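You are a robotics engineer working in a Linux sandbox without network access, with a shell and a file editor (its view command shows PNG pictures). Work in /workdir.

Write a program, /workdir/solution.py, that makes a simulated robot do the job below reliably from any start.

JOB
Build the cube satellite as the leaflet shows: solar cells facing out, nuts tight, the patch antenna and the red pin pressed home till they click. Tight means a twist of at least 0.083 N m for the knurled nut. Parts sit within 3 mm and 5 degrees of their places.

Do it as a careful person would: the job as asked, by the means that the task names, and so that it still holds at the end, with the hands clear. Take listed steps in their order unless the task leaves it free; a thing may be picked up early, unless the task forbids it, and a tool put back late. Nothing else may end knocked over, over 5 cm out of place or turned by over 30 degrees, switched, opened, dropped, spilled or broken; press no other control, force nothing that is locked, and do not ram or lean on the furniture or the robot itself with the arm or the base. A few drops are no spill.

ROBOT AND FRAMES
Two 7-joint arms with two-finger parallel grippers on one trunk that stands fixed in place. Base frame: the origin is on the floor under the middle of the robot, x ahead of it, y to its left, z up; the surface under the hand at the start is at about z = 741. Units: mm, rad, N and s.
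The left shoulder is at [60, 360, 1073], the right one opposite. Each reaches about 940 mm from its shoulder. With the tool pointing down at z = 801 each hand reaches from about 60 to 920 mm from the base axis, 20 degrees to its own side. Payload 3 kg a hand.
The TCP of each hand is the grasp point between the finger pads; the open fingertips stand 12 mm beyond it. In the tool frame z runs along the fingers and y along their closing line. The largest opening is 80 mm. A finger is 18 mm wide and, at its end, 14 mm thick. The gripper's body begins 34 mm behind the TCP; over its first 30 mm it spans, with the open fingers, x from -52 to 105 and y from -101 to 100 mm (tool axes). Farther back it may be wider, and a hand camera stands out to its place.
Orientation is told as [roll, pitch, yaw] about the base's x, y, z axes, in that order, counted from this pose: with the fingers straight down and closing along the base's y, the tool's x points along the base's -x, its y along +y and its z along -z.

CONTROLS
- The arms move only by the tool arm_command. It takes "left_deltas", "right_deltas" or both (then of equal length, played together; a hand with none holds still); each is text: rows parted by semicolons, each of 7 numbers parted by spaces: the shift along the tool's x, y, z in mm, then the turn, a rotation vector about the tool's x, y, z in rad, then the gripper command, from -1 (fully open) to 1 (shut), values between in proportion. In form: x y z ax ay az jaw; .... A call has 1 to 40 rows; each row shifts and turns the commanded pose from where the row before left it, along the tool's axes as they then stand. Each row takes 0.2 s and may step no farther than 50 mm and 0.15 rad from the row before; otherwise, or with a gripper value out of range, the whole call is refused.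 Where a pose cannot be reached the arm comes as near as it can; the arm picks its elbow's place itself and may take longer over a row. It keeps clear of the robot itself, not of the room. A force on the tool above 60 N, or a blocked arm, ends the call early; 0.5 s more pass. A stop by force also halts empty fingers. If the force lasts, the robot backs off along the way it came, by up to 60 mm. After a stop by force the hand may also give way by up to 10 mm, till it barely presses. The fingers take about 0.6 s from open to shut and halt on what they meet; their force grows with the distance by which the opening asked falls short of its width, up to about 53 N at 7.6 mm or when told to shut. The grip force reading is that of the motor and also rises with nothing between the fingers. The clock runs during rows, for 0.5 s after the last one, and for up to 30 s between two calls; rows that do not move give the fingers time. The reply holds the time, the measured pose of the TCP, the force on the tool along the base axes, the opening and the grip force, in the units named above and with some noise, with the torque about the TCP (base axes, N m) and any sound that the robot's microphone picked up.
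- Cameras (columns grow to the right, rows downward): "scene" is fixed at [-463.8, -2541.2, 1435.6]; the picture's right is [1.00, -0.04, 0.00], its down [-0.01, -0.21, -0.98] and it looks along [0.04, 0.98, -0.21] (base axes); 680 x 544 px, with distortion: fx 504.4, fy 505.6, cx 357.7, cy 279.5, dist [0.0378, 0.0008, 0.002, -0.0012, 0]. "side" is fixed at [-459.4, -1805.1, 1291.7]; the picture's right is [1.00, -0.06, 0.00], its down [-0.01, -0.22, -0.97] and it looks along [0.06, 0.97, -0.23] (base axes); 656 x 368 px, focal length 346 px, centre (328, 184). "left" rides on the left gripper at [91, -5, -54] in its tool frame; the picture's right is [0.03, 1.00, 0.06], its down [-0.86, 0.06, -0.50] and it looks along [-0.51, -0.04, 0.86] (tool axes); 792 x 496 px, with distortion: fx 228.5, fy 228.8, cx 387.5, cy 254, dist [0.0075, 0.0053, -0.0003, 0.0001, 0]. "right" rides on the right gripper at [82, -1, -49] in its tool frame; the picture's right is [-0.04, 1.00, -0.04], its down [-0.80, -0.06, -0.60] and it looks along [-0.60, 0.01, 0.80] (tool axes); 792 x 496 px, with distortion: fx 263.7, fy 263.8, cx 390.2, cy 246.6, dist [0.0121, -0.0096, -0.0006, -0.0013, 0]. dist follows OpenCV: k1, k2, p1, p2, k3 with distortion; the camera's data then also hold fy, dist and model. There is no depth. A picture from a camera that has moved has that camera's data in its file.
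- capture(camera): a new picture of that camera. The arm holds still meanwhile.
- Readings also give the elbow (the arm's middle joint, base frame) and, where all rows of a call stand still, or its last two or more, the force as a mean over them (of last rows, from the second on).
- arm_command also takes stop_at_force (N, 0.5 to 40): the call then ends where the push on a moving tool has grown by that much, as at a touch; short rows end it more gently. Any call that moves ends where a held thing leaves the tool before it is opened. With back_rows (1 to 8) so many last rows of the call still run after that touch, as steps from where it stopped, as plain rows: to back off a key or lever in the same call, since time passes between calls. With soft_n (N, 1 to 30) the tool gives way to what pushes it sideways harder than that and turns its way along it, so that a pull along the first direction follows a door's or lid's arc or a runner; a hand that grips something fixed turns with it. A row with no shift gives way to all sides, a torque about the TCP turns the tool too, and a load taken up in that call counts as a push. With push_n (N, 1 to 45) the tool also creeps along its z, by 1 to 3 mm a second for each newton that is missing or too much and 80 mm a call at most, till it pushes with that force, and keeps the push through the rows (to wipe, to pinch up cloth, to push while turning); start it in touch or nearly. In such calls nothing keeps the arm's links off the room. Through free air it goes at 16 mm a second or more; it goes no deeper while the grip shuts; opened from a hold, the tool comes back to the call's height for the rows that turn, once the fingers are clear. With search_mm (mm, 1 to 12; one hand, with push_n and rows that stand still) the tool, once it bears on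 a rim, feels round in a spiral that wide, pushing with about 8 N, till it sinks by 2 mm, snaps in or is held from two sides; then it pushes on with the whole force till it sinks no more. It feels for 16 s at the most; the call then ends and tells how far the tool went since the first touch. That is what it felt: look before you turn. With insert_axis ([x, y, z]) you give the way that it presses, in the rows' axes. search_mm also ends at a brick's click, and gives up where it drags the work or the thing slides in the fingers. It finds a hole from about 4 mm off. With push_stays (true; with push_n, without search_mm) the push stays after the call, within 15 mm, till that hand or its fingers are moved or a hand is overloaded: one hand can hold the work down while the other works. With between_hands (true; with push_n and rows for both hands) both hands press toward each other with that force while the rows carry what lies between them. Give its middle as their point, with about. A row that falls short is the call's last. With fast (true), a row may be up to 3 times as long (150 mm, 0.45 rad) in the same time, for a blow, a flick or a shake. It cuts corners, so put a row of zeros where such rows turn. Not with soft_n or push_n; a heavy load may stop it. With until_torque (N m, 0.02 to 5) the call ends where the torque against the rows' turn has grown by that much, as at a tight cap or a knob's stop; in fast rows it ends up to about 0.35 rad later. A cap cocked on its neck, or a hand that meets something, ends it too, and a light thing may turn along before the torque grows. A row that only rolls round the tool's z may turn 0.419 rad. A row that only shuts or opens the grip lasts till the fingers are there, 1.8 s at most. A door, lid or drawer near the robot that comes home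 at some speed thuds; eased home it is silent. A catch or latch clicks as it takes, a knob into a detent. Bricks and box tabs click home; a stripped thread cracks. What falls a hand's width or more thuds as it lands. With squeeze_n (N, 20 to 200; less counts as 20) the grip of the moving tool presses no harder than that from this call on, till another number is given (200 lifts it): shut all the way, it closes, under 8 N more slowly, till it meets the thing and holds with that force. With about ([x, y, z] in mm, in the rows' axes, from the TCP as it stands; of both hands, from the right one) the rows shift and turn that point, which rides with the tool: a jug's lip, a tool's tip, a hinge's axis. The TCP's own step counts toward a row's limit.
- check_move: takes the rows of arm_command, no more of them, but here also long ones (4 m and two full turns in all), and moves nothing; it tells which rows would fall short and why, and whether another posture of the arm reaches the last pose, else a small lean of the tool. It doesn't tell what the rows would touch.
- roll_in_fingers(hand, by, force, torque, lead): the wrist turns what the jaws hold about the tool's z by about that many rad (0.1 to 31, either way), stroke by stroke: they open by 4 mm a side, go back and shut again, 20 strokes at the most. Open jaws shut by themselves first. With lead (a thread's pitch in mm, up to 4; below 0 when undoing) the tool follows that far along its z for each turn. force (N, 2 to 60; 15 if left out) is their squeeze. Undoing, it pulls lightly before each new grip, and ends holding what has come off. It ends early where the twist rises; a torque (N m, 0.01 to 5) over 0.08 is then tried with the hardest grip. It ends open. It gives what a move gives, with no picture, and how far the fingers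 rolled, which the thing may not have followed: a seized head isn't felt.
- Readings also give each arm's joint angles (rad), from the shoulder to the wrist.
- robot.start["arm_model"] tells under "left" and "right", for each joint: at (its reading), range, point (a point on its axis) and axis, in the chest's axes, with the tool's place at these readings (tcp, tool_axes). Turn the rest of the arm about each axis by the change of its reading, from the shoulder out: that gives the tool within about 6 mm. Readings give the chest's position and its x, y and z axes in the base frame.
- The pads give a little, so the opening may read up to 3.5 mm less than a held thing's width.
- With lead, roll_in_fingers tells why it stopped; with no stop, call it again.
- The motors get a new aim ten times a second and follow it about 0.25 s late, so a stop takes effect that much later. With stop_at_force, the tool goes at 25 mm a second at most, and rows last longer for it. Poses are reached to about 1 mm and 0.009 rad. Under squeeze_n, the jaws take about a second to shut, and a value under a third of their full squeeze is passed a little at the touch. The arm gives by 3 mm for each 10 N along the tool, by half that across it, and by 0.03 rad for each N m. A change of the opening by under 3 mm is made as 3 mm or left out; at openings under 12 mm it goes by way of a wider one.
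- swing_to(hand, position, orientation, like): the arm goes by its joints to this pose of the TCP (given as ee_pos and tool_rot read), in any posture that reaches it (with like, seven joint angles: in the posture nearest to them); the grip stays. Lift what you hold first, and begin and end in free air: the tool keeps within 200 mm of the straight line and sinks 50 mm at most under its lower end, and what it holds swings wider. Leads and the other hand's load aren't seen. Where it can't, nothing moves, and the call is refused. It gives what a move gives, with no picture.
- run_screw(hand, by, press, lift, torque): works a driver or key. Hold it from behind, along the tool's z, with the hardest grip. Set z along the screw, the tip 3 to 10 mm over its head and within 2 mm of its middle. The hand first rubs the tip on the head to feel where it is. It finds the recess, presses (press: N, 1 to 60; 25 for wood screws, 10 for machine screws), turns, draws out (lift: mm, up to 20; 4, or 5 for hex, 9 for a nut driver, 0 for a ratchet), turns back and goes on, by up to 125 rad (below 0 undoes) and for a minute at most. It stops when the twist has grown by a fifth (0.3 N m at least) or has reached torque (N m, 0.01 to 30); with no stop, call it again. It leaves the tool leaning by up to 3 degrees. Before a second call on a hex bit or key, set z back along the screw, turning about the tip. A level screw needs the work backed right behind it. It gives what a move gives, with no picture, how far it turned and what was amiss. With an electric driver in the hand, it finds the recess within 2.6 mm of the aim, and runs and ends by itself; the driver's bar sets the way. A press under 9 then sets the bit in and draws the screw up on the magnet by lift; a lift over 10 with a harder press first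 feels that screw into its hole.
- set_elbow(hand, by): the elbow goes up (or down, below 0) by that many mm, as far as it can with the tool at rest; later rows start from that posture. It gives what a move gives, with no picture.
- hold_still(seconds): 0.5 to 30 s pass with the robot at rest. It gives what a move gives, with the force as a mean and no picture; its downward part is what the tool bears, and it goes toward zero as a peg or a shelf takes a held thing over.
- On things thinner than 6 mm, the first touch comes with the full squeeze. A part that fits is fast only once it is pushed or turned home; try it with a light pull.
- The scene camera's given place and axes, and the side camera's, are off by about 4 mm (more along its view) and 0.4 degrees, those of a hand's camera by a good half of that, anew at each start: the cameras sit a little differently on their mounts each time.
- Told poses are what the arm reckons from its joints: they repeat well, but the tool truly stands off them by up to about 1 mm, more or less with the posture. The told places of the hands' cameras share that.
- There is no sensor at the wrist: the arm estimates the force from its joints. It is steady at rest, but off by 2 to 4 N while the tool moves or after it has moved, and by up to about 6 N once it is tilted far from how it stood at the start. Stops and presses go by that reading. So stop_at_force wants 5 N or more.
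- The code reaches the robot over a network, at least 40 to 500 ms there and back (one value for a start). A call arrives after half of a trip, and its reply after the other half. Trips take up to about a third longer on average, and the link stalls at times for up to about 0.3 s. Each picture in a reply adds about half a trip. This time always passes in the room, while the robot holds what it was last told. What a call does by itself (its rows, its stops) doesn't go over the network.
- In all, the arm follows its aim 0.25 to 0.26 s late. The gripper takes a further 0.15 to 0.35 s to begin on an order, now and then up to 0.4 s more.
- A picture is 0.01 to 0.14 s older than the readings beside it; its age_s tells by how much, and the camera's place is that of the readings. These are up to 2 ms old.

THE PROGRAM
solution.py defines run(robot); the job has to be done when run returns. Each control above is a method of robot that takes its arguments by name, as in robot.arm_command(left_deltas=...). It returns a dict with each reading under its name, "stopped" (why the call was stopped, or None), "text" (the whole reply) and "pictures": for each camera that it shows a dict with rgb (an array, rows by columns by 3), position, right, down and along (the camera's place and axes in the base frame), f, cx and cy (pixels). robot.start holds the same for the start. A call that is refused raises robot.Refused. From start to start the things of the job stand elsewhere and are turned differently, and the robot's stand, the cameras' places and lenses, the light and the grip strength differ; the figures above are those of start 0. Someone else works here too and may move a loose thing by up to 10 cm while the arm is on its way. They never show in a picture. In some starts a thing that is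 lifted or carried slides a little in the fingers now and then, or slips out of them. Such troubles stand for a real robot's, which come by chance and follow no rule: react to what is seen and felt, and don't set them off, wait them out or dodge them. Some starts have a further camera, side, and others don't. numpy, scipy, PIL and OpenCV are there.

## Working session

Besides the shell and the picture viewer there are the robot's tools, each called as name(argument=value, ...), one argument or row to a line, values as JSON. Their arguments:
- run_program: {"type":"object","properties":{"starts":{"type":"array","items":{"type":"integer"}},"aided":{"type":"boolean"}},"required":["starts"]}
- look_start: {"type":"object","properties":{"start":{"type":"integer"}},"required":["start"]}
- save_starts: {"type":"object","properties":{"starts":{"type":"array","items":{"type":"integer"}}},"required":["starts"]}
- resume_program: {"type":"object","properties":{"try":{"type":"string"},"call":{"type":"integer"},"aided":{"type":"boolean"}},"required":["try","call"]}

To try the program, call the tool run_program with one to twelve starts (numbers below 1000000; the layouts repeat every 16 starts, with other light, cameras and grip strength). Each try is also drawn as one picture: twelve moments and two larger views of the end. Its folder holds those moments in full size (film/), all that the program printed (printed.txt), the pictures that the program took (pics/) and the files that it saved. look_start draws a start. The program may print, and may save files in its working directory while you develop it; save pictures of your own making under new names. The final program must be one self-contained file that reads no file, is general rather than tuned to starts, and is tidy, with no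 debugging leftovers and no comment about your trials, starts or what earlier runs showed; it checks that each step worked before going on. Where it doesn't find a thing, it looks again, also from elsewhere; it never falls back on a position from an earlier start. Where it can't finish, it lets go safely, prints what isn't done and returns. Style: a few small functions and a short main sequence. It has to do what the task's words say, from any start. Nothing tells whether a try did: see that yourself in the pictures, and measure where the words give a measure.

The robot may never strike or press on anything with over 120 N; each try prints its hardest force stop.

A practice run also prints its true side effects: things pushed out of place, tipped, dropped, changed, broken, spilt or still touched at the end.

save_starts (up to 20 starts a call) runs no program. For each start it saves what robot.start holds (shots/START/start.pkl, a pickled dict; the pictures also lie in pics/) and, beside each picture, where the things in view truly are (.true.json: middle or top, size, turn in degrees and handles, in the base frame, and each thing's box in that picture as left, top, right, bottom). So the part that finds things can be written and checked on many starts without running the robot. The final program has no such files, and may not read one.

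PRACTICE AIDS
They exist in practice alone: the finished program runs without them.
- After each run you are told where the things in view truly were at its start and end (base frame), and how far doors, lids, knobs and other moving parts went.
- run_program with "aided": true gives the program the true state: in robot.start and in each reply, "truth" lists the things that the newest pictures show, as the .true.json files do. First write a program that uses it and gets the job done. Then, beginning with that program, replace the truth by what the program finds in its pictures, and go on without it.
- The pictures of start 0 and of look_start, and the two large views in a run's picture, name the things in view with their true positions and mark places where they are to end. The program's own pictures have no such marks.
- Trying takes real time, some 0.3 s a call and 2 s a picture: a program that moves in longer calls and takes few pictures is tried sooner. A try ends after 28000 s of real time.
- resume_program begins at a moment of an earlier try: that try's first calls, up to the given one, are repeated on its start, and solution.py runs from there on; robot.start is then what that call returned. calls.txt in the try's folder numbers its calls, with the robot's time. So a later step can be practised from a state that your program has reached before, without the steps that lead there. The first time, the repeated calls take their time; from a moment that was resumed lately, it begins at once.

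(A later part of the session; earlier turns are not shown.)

```bash
cd /workdir && ls && wc -l src/*
```

```text
benches.pkl
big.py
bundle.py
cal0.pkl
cal0b.pkl
cal0l.pkl
cals.pkl
cals2.pkl
d1.py
dev.py
e1.py
ed.py
lg.sh
lib0.py
mk.py
o1.txt
o2.txt
ov.py
pics
runs
sec.sh
shots
sm.sh
solution.py
src
src_ctx3
src_ctx4
src_ctx5
start0
t1.py
t10.py
t11.py
t2.py
t3.py
t4.py
t5.py
t6.py
t7.py
t8.py
t9.py
tr.sh
truth_all.txt
u1.py
u2.py
u3.py
u4.py
u5.py
u6.py
v
vis0.py
w1.py
w2.py
w3.py
w4.py
w5.py
w6.py
w7.py
w8.py
x
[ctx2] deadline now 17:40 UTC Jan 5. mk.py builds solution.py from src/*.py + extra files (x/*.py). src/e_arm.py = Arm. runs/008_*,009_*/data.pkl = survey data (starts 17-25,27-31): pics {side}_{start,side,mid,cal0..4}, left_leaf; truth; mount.
run_program output costs ~1.2k tokens per start. ~48 s per start for 15 pictures.
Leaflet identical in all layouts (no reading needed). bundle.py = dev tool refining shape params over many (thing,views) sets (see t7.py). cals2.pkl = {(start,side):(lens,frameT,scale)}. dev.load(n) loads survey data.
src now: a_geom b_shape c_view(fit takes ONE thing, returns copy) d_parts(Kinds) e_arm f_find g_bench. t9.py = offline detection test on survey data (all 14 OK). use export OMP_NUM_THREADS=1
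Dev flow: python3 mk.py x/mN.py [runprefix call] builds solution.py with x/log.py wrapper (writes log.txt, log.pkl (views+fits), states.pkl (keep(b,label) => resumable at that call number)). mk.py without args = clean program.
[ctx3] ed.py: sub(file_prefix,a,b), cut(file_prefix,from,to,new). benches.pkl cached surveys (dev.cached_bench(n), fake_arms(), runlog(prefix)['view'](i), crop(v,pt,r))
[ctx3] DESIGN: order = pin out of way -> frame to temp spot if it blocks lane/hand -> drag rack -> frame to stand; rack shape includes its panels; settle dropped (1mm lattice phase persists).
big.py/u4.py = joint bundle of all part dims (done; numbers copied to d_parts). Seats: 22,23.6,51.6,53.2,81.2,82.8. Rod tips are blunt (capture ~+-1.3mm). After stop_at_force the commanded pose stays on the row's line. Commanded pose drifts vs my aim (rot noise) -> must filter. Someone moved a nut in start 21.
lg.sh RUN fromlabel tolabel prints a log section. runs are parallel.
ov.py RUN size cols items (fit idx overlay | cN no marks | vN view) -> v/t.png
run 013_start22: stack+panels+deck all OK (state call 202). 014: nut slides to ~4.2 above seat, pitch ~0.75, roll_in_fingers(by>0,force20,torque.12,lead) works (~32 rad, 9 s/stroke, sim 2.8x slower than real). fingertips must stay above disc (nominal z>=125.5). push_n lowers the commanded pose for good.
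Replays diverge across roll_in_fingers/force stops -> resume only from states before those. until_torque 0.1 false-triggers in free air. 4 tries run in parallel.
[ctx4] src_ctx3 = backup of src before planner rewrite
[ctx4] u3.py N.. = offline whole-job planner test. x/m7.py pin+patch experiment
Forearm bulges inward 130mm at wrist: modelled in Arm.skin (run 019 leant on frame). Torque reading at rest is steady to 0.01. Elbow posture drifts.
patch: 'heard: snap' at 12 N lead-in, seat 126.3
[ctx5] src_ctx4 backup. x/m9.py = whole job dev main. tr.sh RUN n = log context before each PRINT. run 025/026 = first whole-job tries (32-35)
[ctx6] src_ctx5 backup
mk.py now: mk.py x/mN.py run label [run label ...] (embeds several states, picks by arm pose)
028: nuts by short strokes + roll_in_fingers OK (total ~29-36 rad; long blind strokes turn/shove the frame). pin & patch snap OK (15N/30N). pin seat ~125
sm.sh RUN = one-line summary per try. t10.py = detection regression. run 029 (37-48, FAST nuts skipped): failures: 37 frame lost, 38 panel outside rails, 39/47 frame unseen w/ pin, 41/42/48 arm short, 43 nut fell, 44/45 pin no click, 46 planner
   70 src/a_geom.py
  100 src/b_shape.py
  168 src/c_view.py
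  170 src/d_parts.py
  147 src/e_arm.py
  103 src/f_find.py
  132 src/g_bench.py
  279 src/h_plan.py
  298 src/i_job.py
 1467 total
```

```bash
cd /workdir && cat src/a_geom.py src/b_shape.py src/c_view.py src/d_parts.py
```

```text
"""Builds the cube satellite with two arms, guided by the hand cameras."""
import re
from contextlib import contextmanager, suppress
from dataclasses import dataclass, field, replace
from functools import cached_property, lru_cache
from itertools import product

import cv2
import numpy as np
from scipy import ndimage
from scipy.spatial.transform import Rotation

X, Y, Z = np.eye(3)


class Trouble(Exception):
    """A step that did not work out."""


# ---------------------------------------------------------------- poses (4 x 4, mm)

def pose(position=(0, 0, 0), turn=(0, 0, 0)):
    T = np.eye(4)
    T[:3, :3], T[:3, 3] = cv2.Rodrigues(np.array(turn, float))[0], position
    return T


def shift(x=0.0, y=0.0, z=0.0):
    return pose((x, y, z))


def spin(angle, axis=Z):
    return pose(turn=angle * np.asarray(axis, float))


def inv(T):
    return np.linalg.inv(T)


def apply(T, points):
    return np.asarray(points, float) @ T[:3, :3].T + T[:3, 3]


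def turn_of(T):
    return Rotation.from_matrix(T[:3, :3]).as_rotvec()


def yaw_of(T):
    return np.arctan2(T[1, 0], T[0, 0])


def norm(v):
    return np.linalg.norm(v, axis=-1)


def unit(v):
    return v / np.maximum(norm(v), 1e-9)[..., None]


def wrap(angle, period=2 * np.pi):
    return (angle + period / 2) % period - period / 2


def between(start, goal, number):
    way, turn = (goal - start)[:3, 3], turn_of(goal @ inv(start))
    return np.array([pose(start[:3, 3] + t * way, t * turn) @ shift(*-start[:3, 3]) @ start
                     for t in np.linspace(0, 1, number)])


DOWN = spin(np.pi, Y)


# ---------------------------------------------------------------- shapes as edges and solid boxes

class Shape:
    """Edge samples (point, tangent, side seen from, outline radius) and boxes that hide things."""

    def __init__(self, pitch=2.5):
        self.pitch, self.edges, self.boxes = pitch, np.zeros((0, 10)), np.zeros((0, 2, 3))

    def add(self, points, tangent, side, radius=0.0):
        columns = [np.broadcast_to(c, points.shape) for c in (points, tangent, side)]
        self.edges = np.vstack([self.edges, np.hstack(columns + [np.full((len(points), 1), radius)])])
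        return self

    def line(self, a, b, side=0.0, radius=0.0):
        a, b = np.array(a, float), np.array(b, float)
        n = max(1, round(norm(b - a) / self.pitch))
        return self.add(a + np.outer((np.arange(n) + 0.5) / n, b - a), unit(b - a), side, radius)

    def ring(self, x, y, z, r, side=0):
        """A level circle: all of it, or only its near (side 1) or far (side -1) half as seen."""
        angle = np.linspace(0, 2 * np.pi, max(12, 2 * round(np.pi * r / self.pitch)), endpoint=False)
        out = np.outer(np.cos(angle), X) + np.outer(np.sin(angle), Y)
        return self.add([x, y, z] + r * out, np.cross(Z, out), side * out)

    def rect(self, xs, ys, z, side=0):
        for sign, x, y in zip((-1, 1), sorted(xs), sorted(ys)):
            self.line((x, ys[0], z), (x, ys[1], z), side * sign * X)
            self.line((xs[0], y, z), (xs[1], y, z), side * sign * Y)
        return self

    def solid(self, xs, ys, zs):
        self.boxes = np.concatenate([self.boxes, [np.sort([xs, ys, zs]).T]])
        return self

    def box(self, xs, ys, zs, plain=False):
        """A plain box has no visible edge between its top and its sides."""
        for x in xs:
            for y in ys:
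                self.line((x, y, zs[0]), (x, y, zs[1]))
        return self.rect(xs, ys, zs[1], -plain).rect(xs, ys, zs[0], 1).solid(xs, ys, zs)

    def barrel(self, x, y, r, zs):
        for side in (-r, r):
            self.line((x, y, zs[0]), (x, y, zs[1]), radius=side)
        return self.solid((x - 0.7 * r, x + 0.7 * r), (y - 0.7 * r, y + 0.7 * r), zs)

    def drum(self, x, y, r, zs, plain=False):
        return self.ring(x, y, zs[1], r, -plain).ring(x, y, zs[0], r, 1).barrel(x, y, r, zs)

    def join(self, other, T=np.eye(4), edges=True):
        """Takes in another shape; its boxes stay along the axes."""
        if edges:
            e = other.edges
            turned = (e[:, 3:9].reshape(-1, 2, 3) @ T[:3, :3].T).reshape(-1, 6)
            self.edges = np.vstack([self.edges, np.hstack([apply(T, e[:, :3]), turned, e[:, 9:]])])
        middles, halves = apply(T, other.boxes.mean(1)), np.ptp(other.boxes, axis=1) @ T[:3, :3].T ** 2 / 2
        self.boxes = np.concatenate([self.boxes, np.stack([middles - halves, middles + halves], 1)])
        return self

    @property
    def corners(self):
        return self.boxes[:, np.indices((2, 2, 2)).reshape(3, -1).T, [0, 1, 2]].reshape(-1, 3)

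    @cached_property
    def radius(self):
        return norm(self.corners[:, :2]).max()

    def hides(self, points, eye):
        """Which points lie behind a box, as seen from the eye (all in the shape's own axes)."""
        with np.errstate(divide="ignore", invalid="ignore"):
            t = (self.boxes[None] + [[0.15], [-0.15]] - points[:, None, None]) / (eye - points)[:, None, None]
        enter, leave = t.min(2).max(2), t.max(2).min(2)
        return ((enter < leave) & (leave > 0) & (enter < 1)).any(1)


def hand_shape(opening):
    """The hand in tool axes, a little oversize."""
    hand = Shape().solid((-34, 31), (-104, 104), (-125, -35))
    for side in (-1, 1):
        inner = side * (opening / 2 - 1.5)
        hand.solid((-11, 11), (inner, inner + side * 19), (-12, 13))
        hand.solid((-13, 13), (inner + side * 2, inner + side * 31), (-40, -8))
    return hand


def lattice(xs, ys, zs):
    return np.stack(np.meshgrid(xs, ys, zs), -1).reshape(-1, 3).astype(float)


@lru_cache
def hand_skin(opening):
    """Points on the fingers, the hand, its camera and the wrist, in tool axes."""
    finger = lattice(np.linspace(-9, 9, 6), np.linspace(0, 1, 7), np.linspace(-32, 12, 12))
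    finger[:, 1] = opening / 2 + finger[:, 1] * (14 + 0.45 * np.maximum(-4 - finger[:, 2], 0))
    across, middle = np.linspace(-101, 101, 52), range(-32, 33, 4)
    return np.vstack([finger, finger * [1, -1, 1], lattice(middle, across, [-34]), lattice(range(36, 113, 4), middle, [-34]),
                      lattice([-32, 32], across, range(-106, -34, 8)), lattice(range(-53, -32, 4), middle, [-45]),
                      lattice([-53], middle, range(-101, -45, 8)), lattice([-60, 60], range(-48, 49, 8), range(-250, -100, 12))])


# ---------------------------------------------------------------- pictures and edge fitting

@dataclass(eq=False)
class Thing:
    shape: Shape
    T: np.ndarray
    scale: float = 1.0
    kind: object = None
    support: float = 0.0

    def at(self, points):
        return apply(self.T, self.scale * np.asarray(points, float))

    def local(self, points):
        return apply(inv(self.T), points) / self.scale


def grain_of(image):
    """Edge strength (up to 1) times the cosine and sine of twice the direction across the edge."""
    gx, gy = (cv2.Sobel(image, -1, *d) / 8 / (0.5 + image.mean(2, keepdims=True) / 200) for d in ((1, 0), (0, 1)))
    grain = np.dstack([(gx * gx - gy * gy).sum(2), 2 * (gx * gy).sum(2)])
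    size = np.maximum(norm(grain), 1e-6)[..., None]
    return cv2.GaussianBlur(grain / size * size ** 0.5 / (size ** 0.5 + 12), (0, 0), 0.7)


class View:
    """One picture of a hand camera. `lens` holds the correction of the camera's told place."""

    def __init__(self, picture, lens, others=()):
        self.rgb, self.lens, self.others = picture["rgb"], lens, list(others)
        self.image = cv2.GaussianBlur(self.rgb.astype(np.float32), (0, 0), 0.7)
        self.told = shift(*picture["position"])
        axes = np.array([picture["right"], picture["down"], picture["along"]]).T
        self.told[:3, :3] = Rotation.from_matrix(axes).as_matrix()
        self.focal = np.array([picture["f"], picture.get("fy", picture["f"])])
        self.centre = np.array([picture["cx"], picture["cy"]])
        self.dist = np.array(picture.get("dist", np.zeros(5)), float)

    @property
    def T(self):
        return self.told @ self.lens

    def pixels(self, points, T=None):
        c = apply(inv(self.T if T is None else T), points)
        x, y = (np.clip(c[..., i] / np.maximum(c[..., 2], 1e-3), -2.6, 2.6) for i in (0, 1))
        k1, k2, p1, p2, k3 = self.dist
        r2 = x * x + y * y
        gain = 1 + r2 * (k1 + r2 * (k2 + r2 * k3))
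        uv = np.stack([x * gain + 2 * p1 * x * y + p2 * (r2 + 2 * x * x),
                       y * gain + p1 * (r2 + 2 * y * y) + 2 * p2 * x * y], -1) * self.focal + self.centre
        folded = (1 + r2 * (3 * k1 + r2 * (5 * k2 + 7 * r2 * k3)) < 0.3) | (r2 > 6.7)
        return np.where(folded[..., None], -1e3, uv)

    def rays(self, uv):
        flat = cv2.undistortPoints(np.reshape((uv - self.centre) / self.focal, (-1, 1, 2)), np.eye(3), self.dist)
        return unit(np.c_[flat[:, 0], np.ones(len(flat))] @ self.T[:3, :3].T)

    def sees(self, points, others=()):
        uv = self.pixels(points)
        seen = ((uv > 4) & (uv < np.array(self.rgb.shape[1::-1]) - 5)).all(-1)
        for thing in [*self.others, *others]:
            seen[seen] = ~thing.shape.hides(thing.local(points[seen]), thing.local(self.T[:3, 3]))
        return seen

    def sample(self, uv, image=None):
        uv = uv.astype(np.float32)
        return cv2.remap(self.image if image is None else image, uv[..., 0], uv[..., 1], cv2.INTER_LINEAR,
                         borderMode=cv2.BORDER_REPLICATE)

    def outline(self, thing, others=()):
        """The thing's visible edge points (own axes), with their pixels and normals in the picture."""
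        e = thing.shape.edges
        sight = thing.local(self.T[:3, 3]) - e[:, :3]
        points = e[:, :3] + e[:, 9:] * unit(np.cross(e[:, 3:6], sight))
        keep = (e[:, 6:9] * sight).sum(1) >= 0
        keep[keep] = self.sees(thing.at(points[keep]), [thing, *others])
        points = points[keep]
        uv = self.pixels(thing.at(points))
        along = self.pixels(thing.at(points + e[keep, 3:6])) - uv
        keep = norm(along) > 0.15
        return points[keep], uv[keep], unit(along[keep])[:, ::-1] * [1, -1]

    @cached_property
    def grain(self):
        return grain_of(self.image)

    @cached_property
    def clear(self):
        """1 where the hand and its load are not in the way."""
        uv = np.dstack(np.meshgrid(*(np.arange(1.5, size, 4) for size in self.rgb.shape[1::-1])))
        seen = self.sees(self.T[:3, 3] + 300 * self.rays(uv)).reshape(uv.shape[:2])
        return cv2.resize(ndimage.binary_erosion(seen).astype(np.float32), self.rgb.shape[1::-1])

    def match(self, uv, normal):
        """How well edges with these normals lie at these pixels: a mean over the last axis but one."""
        twice = np.stack([normal[..., 0] ** 2 - normal[..., 1] ** 2, 2 * normal[..., 0] * normal[..., 1]], -1)
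        return (self.sample(uv, self.grain) * twice).sum(-1).mean(-1)

    def edges_moved(self, uv, normal, reach):
        """Offset (px) and weight along each normal, for the best shift of the whole outline."""
        moves = np.mgrid[-reach:reach + 1, -reach:reach + 1].reshape(2, -1).T
        some = slice(None, None, 1 + len(uv) // 300)
        score = self.match(uv[some] + moves[:, None], normal[some]) / (1 + (norm(moves) / reach / 3) ** 2)
        return normal @ moves[score.argmax()], np.full(len(uv), 4 * max(score.max(), 0) ** 2)

    def edges_near(self, uv, normal, reach):
        """Offset (px) and weight of the clearest colour step along each normal."""
        steps = np.arange(-reach - 1.0, reach + 1.01, 0.5)
        line = uv[:, None] + steps[:, None] * normal[:, None]
        aside = normal[:, None, ::-1] * [1, -1]
        colour = sum(self.sample(line + k * aside) for k in (-1, 0, 1)) / 3
        slope = norm(colour[:, 2:] - colour[:, :-2]) / (0.5 + colour.mean((1, 2))[:, None] / 200)
        before, here, after = slope[:, :-2], slope[:, 1:-1], slope[:, 2:]
        peak = (here >= before) & (here > after)
        offset = steps[2:-2] + 0.25 * (after - before) / np.maximum(2 * here - before - after, 1e-6)
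        worth = peak * here ** 2 / (here ** 2 + 10 ** 2)
        best = np.arange(len(uv)), (worth * np.sqrt(here) / (1 + (1.5 * offset / reach) ** 2)).argmax(1)
        return np.where(peak[best], offset[best], 0), worth[best]


FLAT, STANDING = (5, 5, 0.3, 1e-4, 1e-4, 0.3, 1e-5), (3, 3, 0.5, 1e-4, 1e-4, 0.05, 1e-5)
NEAR = (3, 3, 2, 2, 1.5, 1.5)
FAR, WIDE = (12, 5, *NEAR), (24, 8, 4, *NEAR)


def fit(thing, views, spread=FLAT, reaches=FAR, others=(), axes=np.eye(3), lens_spread=(1e-6, 1e-6)):
    """A copy of the thing, moved till its edges lie on those in the pictures, with the share that does as support.

    spread: how far it may stray from its given pose (shift and turn in these axes, scale).
    reaches: how far edges are looked for in each round (px). lens_spread: the same as spread, for the camera's place.
    """
    lens = views[0].lens
    given, given_lens = thing, lens.copy()
    sigma = np.r_[spread, np.repeat(lens_spread, 3)]
    state = np.zeros(13)
    for reach in reaches:
        H, g, agree = np.diag(sigma ** -2.0), -state / sigma ** 2, [np.zeros(5)]
        for view in views:
            points, uv, normal = view.outline(thing, others)
            if len(points) < 3:
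                continue
            offset, worth = (view.edges_moved if reach > 4 else view.edges_near)(uv, normal, reach)
            J = edge_jacobian(view, thing, thing.at(points), normal)
            J[:, :6] = J[:, :6] @ np.kron(np.eye(2), axes)
            weight = worth / (1 + (reach <= 4) * (offset / (0.3 * reach)) ** 2) ** 2 / (0.4 + len(points) / 100)
            H += J.T @ (J * weight[:, None])
            g += J.T @ (weight * offset)
            agree.append(worth * (abs(offset) < 0.8))
        state += np.linalg.solve(H, g)
        T = pose(given.T[:3, 3] + axes @ state[:3], axes @ state[3:6]) @ shift(*-given.T[:3, 3]) @ given.T
        thing = replace(given, T=T, scale=given.scale * (1 + state[6]), support=np.concatenate(agree).mean())
        lens[:] = given_lens @ pose(state[7:10], state[10:])
    return thing


def best_of(things):
    return max(things, key=lambda thing: thing.support)


def edge_jacobian(view, thing, points, normal):
    """How far edge points move along their normals per change of the thing's pose and scale, and of the lens."""
    uv = view.pixels(points)
    grad = np.stack([((view.pixels(points + 0.05 * axis) - uv) * normal).sum(1) / 0.05 for axis in (X, Y, Z)], 1)
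    arm, R = points - thing.T[:3, 3], view.T[:3, :3]
    return np.c_[grad, np.cross(arm, grad), (arm * grad).sum(1),
                 -grad @ R, -np.cross(points - view.T[:3, 3], grad) @ R]


# ---------------------------------------------------------------- the kit at its nominal size, each part as it lies

RODS = np.array([(-33, 30), (33, 34), (-33, -30), (33, -26)], float)
ROD_TIP, RAIL_TOP = 128.0, 120.7
SLOTS = [shift(0, y, 4.6) for y in (-31, 4, 39, 73)]
QUARTERS = [spin(k * np.pi / 2) for k in range(4)]


def frame_shape():
    frame = Shape(3).box((-64.4, 64.4), (-64.4, 64.4), (0, 6.8)).rect((-50, 50), (-50, 50), 16.1)
    frame.solid((-50, 50), (-50, 50), (6.8, 16.1)).join(Shape(1.5).box((-23.7, 23.7), (37.3, 42.2), (16.1, 20.3), True))
    rail = Shape(1).solid((42, 50), (42, 50), (16.1, RAIL_TOP - 8))
    for span in (41.4, 44.6), (44.6, 49.8):
        rail.rect(span, span, RAIL_TOP).solid(span, span, (16.1, RAIL_TOP))
    for quarter, (x, y) in zip(QUARTERS, RODS):
        frame.join(rail, quarter).join(Shape(1.5).drum(x, y, 4.25, (16.1, 20.3), True))
        frame.barrel(x, y, 1.8, (20.3, ROD_TIP - 3)).solid((x - 1, x + 1), (y - 1, y + 1), (ROD_TIP - 3, ROD_TIP))
    return frame


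def plate_shape(half, notch, zs, plain):
    side = Shape(2).solid((0, half), (-notch, notch), zs)
    for z, seen in zip(zs, (1, -plain)):
        side.line((half, -notch, z), (half, notch, z), seen * X)
        for sign in (-1, 1):
            side.line((notch, sign * notch, z), (half, sign * notch, z), seen * sign * Y)
    plate = Shape(1.2)
    for quarter in QUARTERS:
        plate.join(side, quarter)
    return plate


def board_shape(header):
    board = plate_shape(44, 40, (0, 1.8), True).join(Shape(2).box((-23.9, 23.9), (37.3, 42.5), (1.8, header), True))
    for x, y in RODS:
        board.ring(x, y, 2, 4.65).ring(x, y, 2, 2.25)
    return board


def battery_shape():
    cells = Shape(2).barrel(-9.5, 12.3, 9.4, (-30, 30)).barrel(9.5, 12.3, 9.4, (-30, 30))
    holder = Shape(2).rect((-19.8, 19.8), (-30.9, 30.9), 1.8, 1).solid((-19.8, 19.8), (-30.9, 30.9), (1.8, 11))
    return board_shape(29.3).join(cells, spin(np.pi / 2, X)).join(holder)


def chip_shape(header, x, y, plain):
    return board_shape(header).join(Shape(2).box((-x, x), (-y, y), (1.8, 15.5), plain))


def deck_shape():
    deck = plate_shape(50, 40.9, (26.9, 30.4), False).join(Shape(2).drum(0, 0, 21.2, (30.4, 41.6)))
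    deck.rect((-2.85, 2.85), (-2.85, 2.85), 48.9).solid((-2.85, 2.85), (-2.85, 2.85), (41.6, 48.9))
    deck.drum(0, -36, 5.9, (30.4, 35.9)).ring(0, -36, 35.9, 3.7)
    for x, y in RODS:
        deck.ring(x, y, 30.4, 2.2).solid((x - 4, x + 4), (y - 4, y + 4), (0, 27))
    return deck


def spacer_shape():
    spacer = Shape(1.5).solid((-3, 3), (-26, 26), (0, 23.6))
    for side in (-1, 1):
        spacer.ring(0, 30 * side, 27.6, 5).ring(0, 30 * side, 27, 2.35).line((3 * side, -24, 23.6), (3 * side, 24, 23.6))
        spacer.solid((-4, 4), (26 * side, 34 * side), (0, 27))
    return spacer


def panel_shape():
    flat = Shape(2).solid((-43.8, 43.8), (0, 93.7), (-1, 1)).line((-27, 87.3, 1), (27, 87.3, 1), Z)
    for side in (-1, 1):
        flat.rect((-43.8, 43.8), (0, 93.7), -side, side).line((35.7 * side, 15, 1), (35.7 * side, 79, 1), Z)
        flat.line((35.7 * side, 79, 1), (27.4 * side, 87.3, 1), Z)
    return Shape().join(flat, spin(np.pi / 2, X))


def rack_shape(emptied):
    rack = Shape(3).box((-49.8, 49.8), (-90, 90), (0, 4.3), True).solid((-30, 30), (-50, 90), (4.3, 24.3))
    for slot in SLOTS[:emptied]:
        rack.join(Shape(6).line((-30, -0.5, 19.7), (30, -0.5, 19.7)).line((-30, 2.5, 19.7), (30, 2.5, 19.7)), slot)
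    for slot in SLOTS[emptied:]:
        rack.join(Shape().solid((-46, 46), (-4, 4), (0, 94)), slot)
    return rack.join(Shape(1.5).ring(0, -74.6, 24.3, 8.9).ring(0, -74.6, 24.3, 2.7).solid((-6, 6), (-81, -68), (0, 24)))


def nut_shape():
    return Shape(1).ring(0, 0, 16.8, 7.5).ring(0, 0, 16.8, 2.2).solid((-5.3, 5.3), (-5.3, 5.3), (0, 16.8))


def patch_shape():
    return Shape(1.5).box((-12.5, 12.5), (-12.5, 12.5), (0, 11.8))


def pin_shape():
    upright = Shape(1).barrel(0, 0, 2.2, (5, 20)).barrel(0, 0, 7, (-20.5, 2.5))
    return Shape().join(upright.ring(0, 0, -21.3, 6.5).ring(0, 0, 3.9, 6.5), shift(z=7) @ spin(np.pi / 2, Y))


def above(value, limit):
    """A soft value > limit."""
    return np.clip(0.5 + (value / (limit + 1e-3) - 1) / 0.2, 0, 1)


def gold(r, g, b):
    return above(r, 1.35 * b) * above(g, 1.2 * b) * above(g, 0.55 * r)


def red(r, g, b):
    return above(r, 1.7 * g) * above(r, 1.4 * b)


def green(r, g, b):
    return above(g, 1.2 * r) * above(g, 0.98 * b)


def blue(r, g, b):
    return above(b, 1.3 * r) * above(b, 1.1 * g)


def grey(r, g, b):
    return above(np.minimum(np.minimum(r, g), b) + 5, 0.75 * np.maximum(np.maximum(r, g), b))


def white(r, g, b):
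    return grey(r, g, b) * above(g, 85)


def spots(xs, ys):
    return np.array([(x, y) for x in xs for y in ys], float)


@dataclass(eq=False)
class Kind:
    """level: height of the outline to look for. turns: how often in a turn that outline repeats, and the part itself.

    spots: places at that level which have the colour. grips: (x, y, height of the fingertips, yaw, width).
    """
    name: str
    count: int
    shape: Shape
    level: float
    turns: tuple
    colour: callable
    spots: np.ndarray
    grips: list


ACROSS = np.pi / 2
ROUND = np.arange(12) * np.pi / 12
CORNERS = np.vstack([spots((-39, -26, 26, 39), (-18, 18)), spots((-18, 18), (-39, -26, 26, 39))])
FRAME = Kind("frame", 1, frame_shape(), 11, (4, 1), grey, 1.46 * CORNERS,
             [(-29, 0, 111, 0, 64), (29, 4, 111, 0, 64), (0, -24, 111, 1.63, 70), (0, 28, 111, 1.63, 70)])
RACK = Kind("rack", 1, rack_shape(0), 3, (1, 1), white, spots((-44, -22, 22, 44), (-84, -72)),
            [*((0, -75, 11, yaw, 17.6) for yaw in ROUND), *((0, y, 11, ACROSS, 60) for y in (-41, -13, 22))])
BATTERY = Kind("battery board", 1, battery_shape(), 2, (4, 1), green, CORNERS,
               [(0, 0, 4.5, ACROSS, 39.6), (0, 40, 22.5, 0, 5.2)])
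COMPUTER = Kind("computer board", 1, chip_shape(29.3, 17.9, 17.9, True), 2, (4, 1), blue, CORNERS,
                [(0, 0, 5, ACROSS, 35.8), (0, 40, 19.5, 0, 5.2)])
RADIO = Kind("radio board", 1, chip_shape(10.8, 18.8, 19.8, False), 2, (4, 1), red, CORNERS,
             [(0, 0, 5, ACROSS, 37.6)])
DECK = Kind("antenna deck", 1, deck_shape(), 30, (4, 1), gold, CORNERS, [(0, 0, 33, yaw, 42.4) for yaw in ROUND[3:10]])
SPACER = Kind("spacer bar", 4, spacer_shape(), 25, (2, 2), grey, spots([0], range(-20, 21, 5)),
              [(0, 0, 10, ACROSS, 6), (3, 0, 10, 0, 70), (-3, 0, 10, 0, 70)])
PANEL = Kind("solar panel", 4, panel_shape(), 94, (2, 1), green, spots(range(-40, 41, 8), [0]), [(0, 0, 81, 0, 2)])
NUT = Kind("knurled nut", 4, nut_shape(), 17, (36, 36), gold, spots((-3, 3), (-3, 3)), [(0, 0, 10.5, yaw, 16) for yaw in ROUND])
PATCH = Kind("patch antenna", 1, patch_shape(), 12, (4, 4), white, spots((-9, 0, 9), (-9, 0, 9)),
             [(*aside * spin(yaw)[:2, 0], tips, yaw, 25) for yaw in (0, ACROSS) for aside, tips in ((0, 3), (-6, 3), (6, 3), (0, 9))])
PIN = Kind("red pin", 1, pin_shape(), 7, (1, 1), red, spots((-18, -12, -6, 0), (-3, 3)),
           [(-12, 0, 1.5, 0, 14), *((-9, 0, 1.5, yaw, 27) for yaw in (-0.9, -0.5, 0.5, 0.9)),
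            *((0, y, 1.5, yaw, 44) for yaw in ROUND[5:8] for y in (-4, 0, 4))])
```

```bash
cd /workdir && cat src/e_arm.py src/f_find.py
```

```text
# ---------------------------------------------------------------- the arms

REST = np.eye(4)
FOREARM = np.array([(x, y, -66 + 0.4 * max(y - 100, -x - 10, 0)) for x in range(-60, 200, 10) for y in range(-70, 141, 10)
                    if y < 180 - 0.5 * x])
SCATTER = np.diag(np.repeat([0.33, 0.003], 3) ** 2)


class Arm:
    """One arm. T is the measured pose of its tool, aim the commanded one; load is what it holds, in the tool's axes."""

    def __init__(self, robot, side):
        self.robot, self.side = robot, side
        self.sign = 1 if side == "left" else -1
        self.shoulder = np.array(robot.start["chest position"]) + [60, 360 * self.sign, 0]
        self.lens, self.opening, self.load, self.clicked = np.eye(4), 80.0, None, False
        self.read(robot.start)
        self.aim, self.doubt = self.T, SCATTER
        self.mount = inv(self.T) @ View(robot.start["pictures"][side], self.lens).told

    def read(self, reply):
        rotation = Rotation.from_euler("xyz", reply[f"{self.side}_tool_rot"]).as_rotvec()
        self.T = pose(reply[f"{self.side}_ee_pos"], rotation) @ DOWN
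        self.width, self.twist = reply[f"{self.side}_gripper_width"], reply[f"{self.side}_ft_torque"][2]
        self.clicked |= bool(re.search("heard:.*(snap|click)", reply["text"]))
        self.reply = reply

    def wrist(self, T):
        """For poses of the tool: how far the wrist is from the shoulder, and the last joint's angle from its middle."""
        x, y, z = np.moveaxis(inv(T)[..., :3, :] @ [*self.shoulder, 1] + 207 * Z, -1, 0)
        return np.hypot(np.hypot(x, y) - 88, z), wrap(-np.arctan2(y, x) - 0.785 * self.sign)

    def strain(self, T, slack=0.0):
        """Grows towards the limits of the arm's reach, and is infinite beyond them."""
        stretch, roll = self.wrist(T)
        strain = np.maximum(stretch - 680, 0) / 30 + np.maximum(abs(roll) - 2.3, 0) / 0.4
        return np.where((stretch > 712 - slack) | (abs(roll) > 2.74 - slack / 70), np.inf, strain)

    def skin(self, T, opening):
        """For a pose of the tool: points on the hand, and under the forearm, which bulges inwards at the wrist."""
        elbow = self.shoulder
        for _ in range(3):
            back = unit(apply(inv(T), elbow) * [1, 1, 0])
            wrist = apply(T, 88 * back - 207 * Z)
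            half = (wrist - self.shoulder) / 2
            elbow = self.shoulder + half + max(360 ** 2 - half @ half, 40 ** 2) ** 0.5 * Z
        along, inward = unit(elbow - wrist), self.sign * T[:3, :3] @ np.cross(back, Z)
        forearm = wrist + FOREARM @ [along, inward, self.sign * np.cross(along, inward)]
        return np.vstack([apply(T, hand_skin(opening)), forearm])

    def within_reach(self, T):
        """The pose, drawn towards the shoulder as far as need be."""
        while self.wrist(T)[0] > 710:
            T = shift(*5 * unit(self.shoulder - T[:3, 3])[:2]) @ T
        return T

    def steps(self, start, goal, stride):
        """Rows for a straight way, on which the last joint does not pass its stop."""
        across = np.cross(start[:3, 2], goal[:3, 2])
        swing = unit(across) * np.arctan2(norm(across), start[:3, 2] @ goal[:3, 2])
        roll = yaw_of(inv(pose(turn=swing) @ start) @ goal)
        expected = self.wrist(goal)[1] - self.wrist(start)[1]
        roll = expected + wrap(roll - expected)
        way = goal[:3, 3] - start[:3, 3]
        n = int(max(norm(way) / stride, np.hypot(norm(swing), roll) / 0.145)) + 1
        poses = [pose(start[:3, 3] + t * way, t * swing) @ shift(*-start[:3, 3]) @ start @ spin(t * roll)
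                 for t in np.linspace(0, 1, n + 1)]
        return [inv(a) @ b for a, b in zip(poses, poses[1:])]

    def row(self, step):
        """A step is a change of the pose, or a new opening of the fingers."""
        if np.isscalar(step):
            self.opening, step = min(step, 80), REST
        return " ".join(f"{value:.6f}" for value in (*step[:3, 3], *turn_of(step), 1 - self.opening / 40))

    def send(self, steps, **options):
        """Plays the steps; tells whether they ran to their end without the touch that the options ask for."""
        for first in range(0, len(steps), 40):
            rows = "; ".join(map(self.row, steps[first:first + 40]))
            self.read(self.robot.arm_command(**{f"{self.side}_deltas": rows}, **options))
            stopped = self.reply["stopped"] or ""
            lost = self.load and (self.width < 0.2 or "left the tool" in stopped)
            if lost or (stopped and "stop_at_force" not in options):
                self.aim, self.load = self.T, None if lost else self.load
                raise Trouble("a thing slipped from the fingers" if lost else "the arm met something")
            if stopped:
                return False
        return True

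    def track(self, goal):
        """Rows add up on a pose that is not told: a Kalman filter finds it in the readings, which scatter about it."""
        back = inv(goal) @ self.aim
        A = np.kron(np.eye(2), back[:3, :3])
        A[:3, 3:] = np.cross(back[:3, 3], back[:3, :3].T).T
        miss = inv(goal) @ self.T
        miss = np.r_[miss[:3, 3], turn_of(miss)]
        doubt = A @ self.doubt @ A.T + SCATTER * (1e4 if (miss ** 2 > 9 * SCATTER.diagonal()).any() else 0.01)
        gain = doubt @ inv(doubt + SCATTER)
        self.aim, self.doubt = goal @ pose(*np.split(gain @ miss, 2)), doubt - gain @ doubt

    def move(self, *goals, stride=45):
        """Goes through the poses, with a rest at each; tells whether it got there."""
        steps = []
        for start, goal in zip((self.aim, *goals), goals):
            steps += self.steps(start, goal, stride) + [REST]
        self.send(steps)
        self.track(goals[-1])
        return norm((self.aim - goals[-1])[:3, 3]) < 0.5

    def settle(self, goal):
        if not any(self.move(goal) for _ in range(4)):
            raise Trouble("the arm did not get to its goal")

    def touch(self, way, force):
        """Goes straight on till it meets something with that force; returns how much of the way is left."""
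        start, self.aim = self.aim, shift(*way) @ self.aim
        if self.send(self.steps(start, self.aim, 45) + [REST], stop_at_force=force):
            return 0.0
        gone = unit(way) @ (self.T - start)[:3, 3]
        self.aim = shift(*gone * unit(way)) @ start
        return norm(way) - gone

    def grip(self, opening, **options):
        self.send([opening, REST], **options)
        return self.width

    def roll(self, angle, twist):
        """Turns what is between the fingers by the angle; tells whether the twist was reached before that."""
        self.read(self.robot.roll_in_fingers(hand=self.side, by=angle, force=20, torque=twist, lead=0.75))
        self.aim, self.doubt = self.T, SCATTER
        return "torque asked" in self.reply["text"]

    def look(self):
        return self.view_of(self.robot.capture(camera=self.side))

    def view_of(self, reply):
        view = View(reply["pictures"][self.side], self.lens)
        view.tool = view.told @ inv(self.mount)
        view.others.append(Thing(hand_shape(self.width), view.tool))
        return view

    def facing(self, point, distance, yaw=0.0, lean=0.0):
        """The pose in which the camera looks straight at the point, the fingers leaning back by lean."""
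        T = spin(yaw) @ spin(lean, Y) @ DOWN
        return shift(*(point - apply(T @ self.mount, distance * Z))) @ T


# ---------------------------------------------------------------- finding things in views from above

CELL = 2.0
GRID = np.stack(np.meshgrid(np.arange(420, 1060, CELL), np.arange(-680, 680, CELL), [0.0], indexing="ij"), -1)[:, :, 0]


def cells(points):
    """The grid's indices under the points."""
    index = np.rint((points[..., :2] - GRID[0, 0, :2]) / CELL).astype(int)
    return tuple(np.moveaxis(np.clip(index, 0, np.array(GRID.shape[:2]) - 1), -1, 0))


def from_above(view, z):
    """The picture laid on the grid at that height, and how well it shows each cell."""
    uv = view.pixels(GRID + z * Z)
    sight = view.T[:3, 3] - GRID - z * Z
    weight = view.sample(uv, view.clear) * np.maximum(sight[..., 2], 0) ** 3 / norm(sight) ** 5
    return view.sample(uv), (1e5 * weight).astype(np.float32)


def stencil(kind, yaw, scale):
    """The kind's edges and coloured spots from above, to be laid over a grain and a colour map."""
    edges = kind.shape.edges
    edges = edges[(abs(edges[:, 2] - kind.level) < 7.5) & (abs(edges[:, 5]) < 0.7)]
    points = edges[:, :3] + edges[:, 9:] * np.cross(edges[:, 3:6], Z)
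    half = int(scale * norm(points[:, :2]).max() / CELL) + 3
    image = np.zeros((2 * half + 1, 2 * half + 1, 3), np.float32)
    copies = kind.turns[0] // kind.turns[1]
    for k in range(copies):
        R = spin(yaw + 2 * np.pi * k / kind.turns[0])[:2, :2]
        twice = 2 * np.arctan2(*(edges[:, 3:5] @ R.T).T) + np.pi
        for places, values in ((points[:, :2], np.c_[np.cos(twice), np.sin(twice), 0 * twice]), (kind.spots, Z)):
            index = np.rint(scale * places @ R.T / CELL).astype(int) + half
            np.add.at(image, tuple(index.T), values / len(places) / copies)
    return cv2.GaussianBlur(image, (0, 0), 0.5)


def likely_poses(kind, views, floor, scale, number, allowed=True):
    """The poses on the floor, with their scores, in which the kind's outline and colour match best."""
    total, weights = 0, 1e-3
    for view in views:
        image, weight = from_above(view, floor + scale * kind.level)
        total = total + weight[..., None] * np.dstack([grain_of(image), kind.colour(*cv2.split(image))])
        weights = weights + weight[..., None]
    maps = cv2.split((total / weights).astype(np.float32))
    period = 2 * np.pi / kind.turns[0]
    yaws = np.linspace(0, period, int(period * norm(kind.shape.edges[:, :2]).mean() / 3) + 1, endpoint=False)
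    scores = []
    for yaw in yaws:
        a, b, colour = (cv2.filter2D(m, -1, s) for m, s in zip(maps, cv2.split(stencil(kind, yaw, scale))))
        scores.append((a + b) * np.minimum(colour, 0.7) * allowed)
    score, best = np.max(scores, 0), np.argmax(scores, 0)
    peaks = np.argwhere((score == ndimage.maximum_filter(score, 5)) & (score > 0.4 * score.max()) & (score > 0.005))
    found = [(score[i, j], pose(GRID[i, j] + floor * Z, yaws[best[i, j]] * Z)) for i, j in peaks]
    return sorted(found, key=lambda one: -one[0])[:number]


def best_views(views, point, number=3):
    def merit(view):
        sight = view.T[:3, 3] - point
        return view.sees(point + 25 * np.array([X, Y, -X, -Y, 0 * Z])).mean() * sight[2] ** 3 / norm(sight) ** 5
    return sorted(views, key=merit)[-number:]


def colour_share(thing, views, others=()):
    """How many of the thing's spots show its colour, in the view that shows most."""
    kind = thing.kind
    points = thing.at(np.c_[kind.spots, np.full(len(kind.spots), kind.level)])
    shares = [kind.colour(*view.sample(view.pixels(points)[None])[0].T)[view.sees(points, others)] for view in views]
    return max(share.sum() / max(len(share), 1) for share in shares)


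def footprint(things, margin):
    mask = np.zeros(GRID.shape[:2], np.uint8)
    for thing in things:
        corners = cells(thing.at(thing.shape.corners))
        cv2.fillConvexPoly(mask, cv2.convexHull(np.int32(corners).T[:, ::-1].copy()), 1)
    return distance_to(mask) <= margin


def distance_to(mask):
    return CELL * cv2.distanceTransform((mask == 0).astype(np.uint8), cv2.DIST_L2, 5).clip(0, 1e3)


def bare_mat(views, table):
    """The cells in which the table's blue mat is seen, and the cells of the whole mat."""
    seen, weights = 0, 1e-3
    for view in views:
        image, weight = from_above(view, table)
        light = image.sum(2) + 1
        hue = image / light[..., None]
        bluish = (weight > 0.1 * weight.max()) & (hue[..., 2] > 1.15 * hue[..., 0])
        if bluish.sum() > 2000:
            mat = np.median(hue[bluish], 0)
            alike = (norm(hue - mat) < 0.5 * norm(mat - 1 / 3)) & (light > 0.55 * np.median(light[bluish]))
            seen, weights = seen + weight * alike, weights + weight
    bare = ndimage.binary_opening(seen / weights > 0.2, iterations=2)
    labels, _ = ndimage.label(bare)
    bare &= np.bincount(labels.ravel())[labels] > 3000
    outline = cv2.convexHull(np.int32(np.argwhere(bare)[:, ::-1]))
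    return bare, cv2.fillConvexPoly(np.zeros(bare.shape, np.uint8), outline, 1) > 0
```

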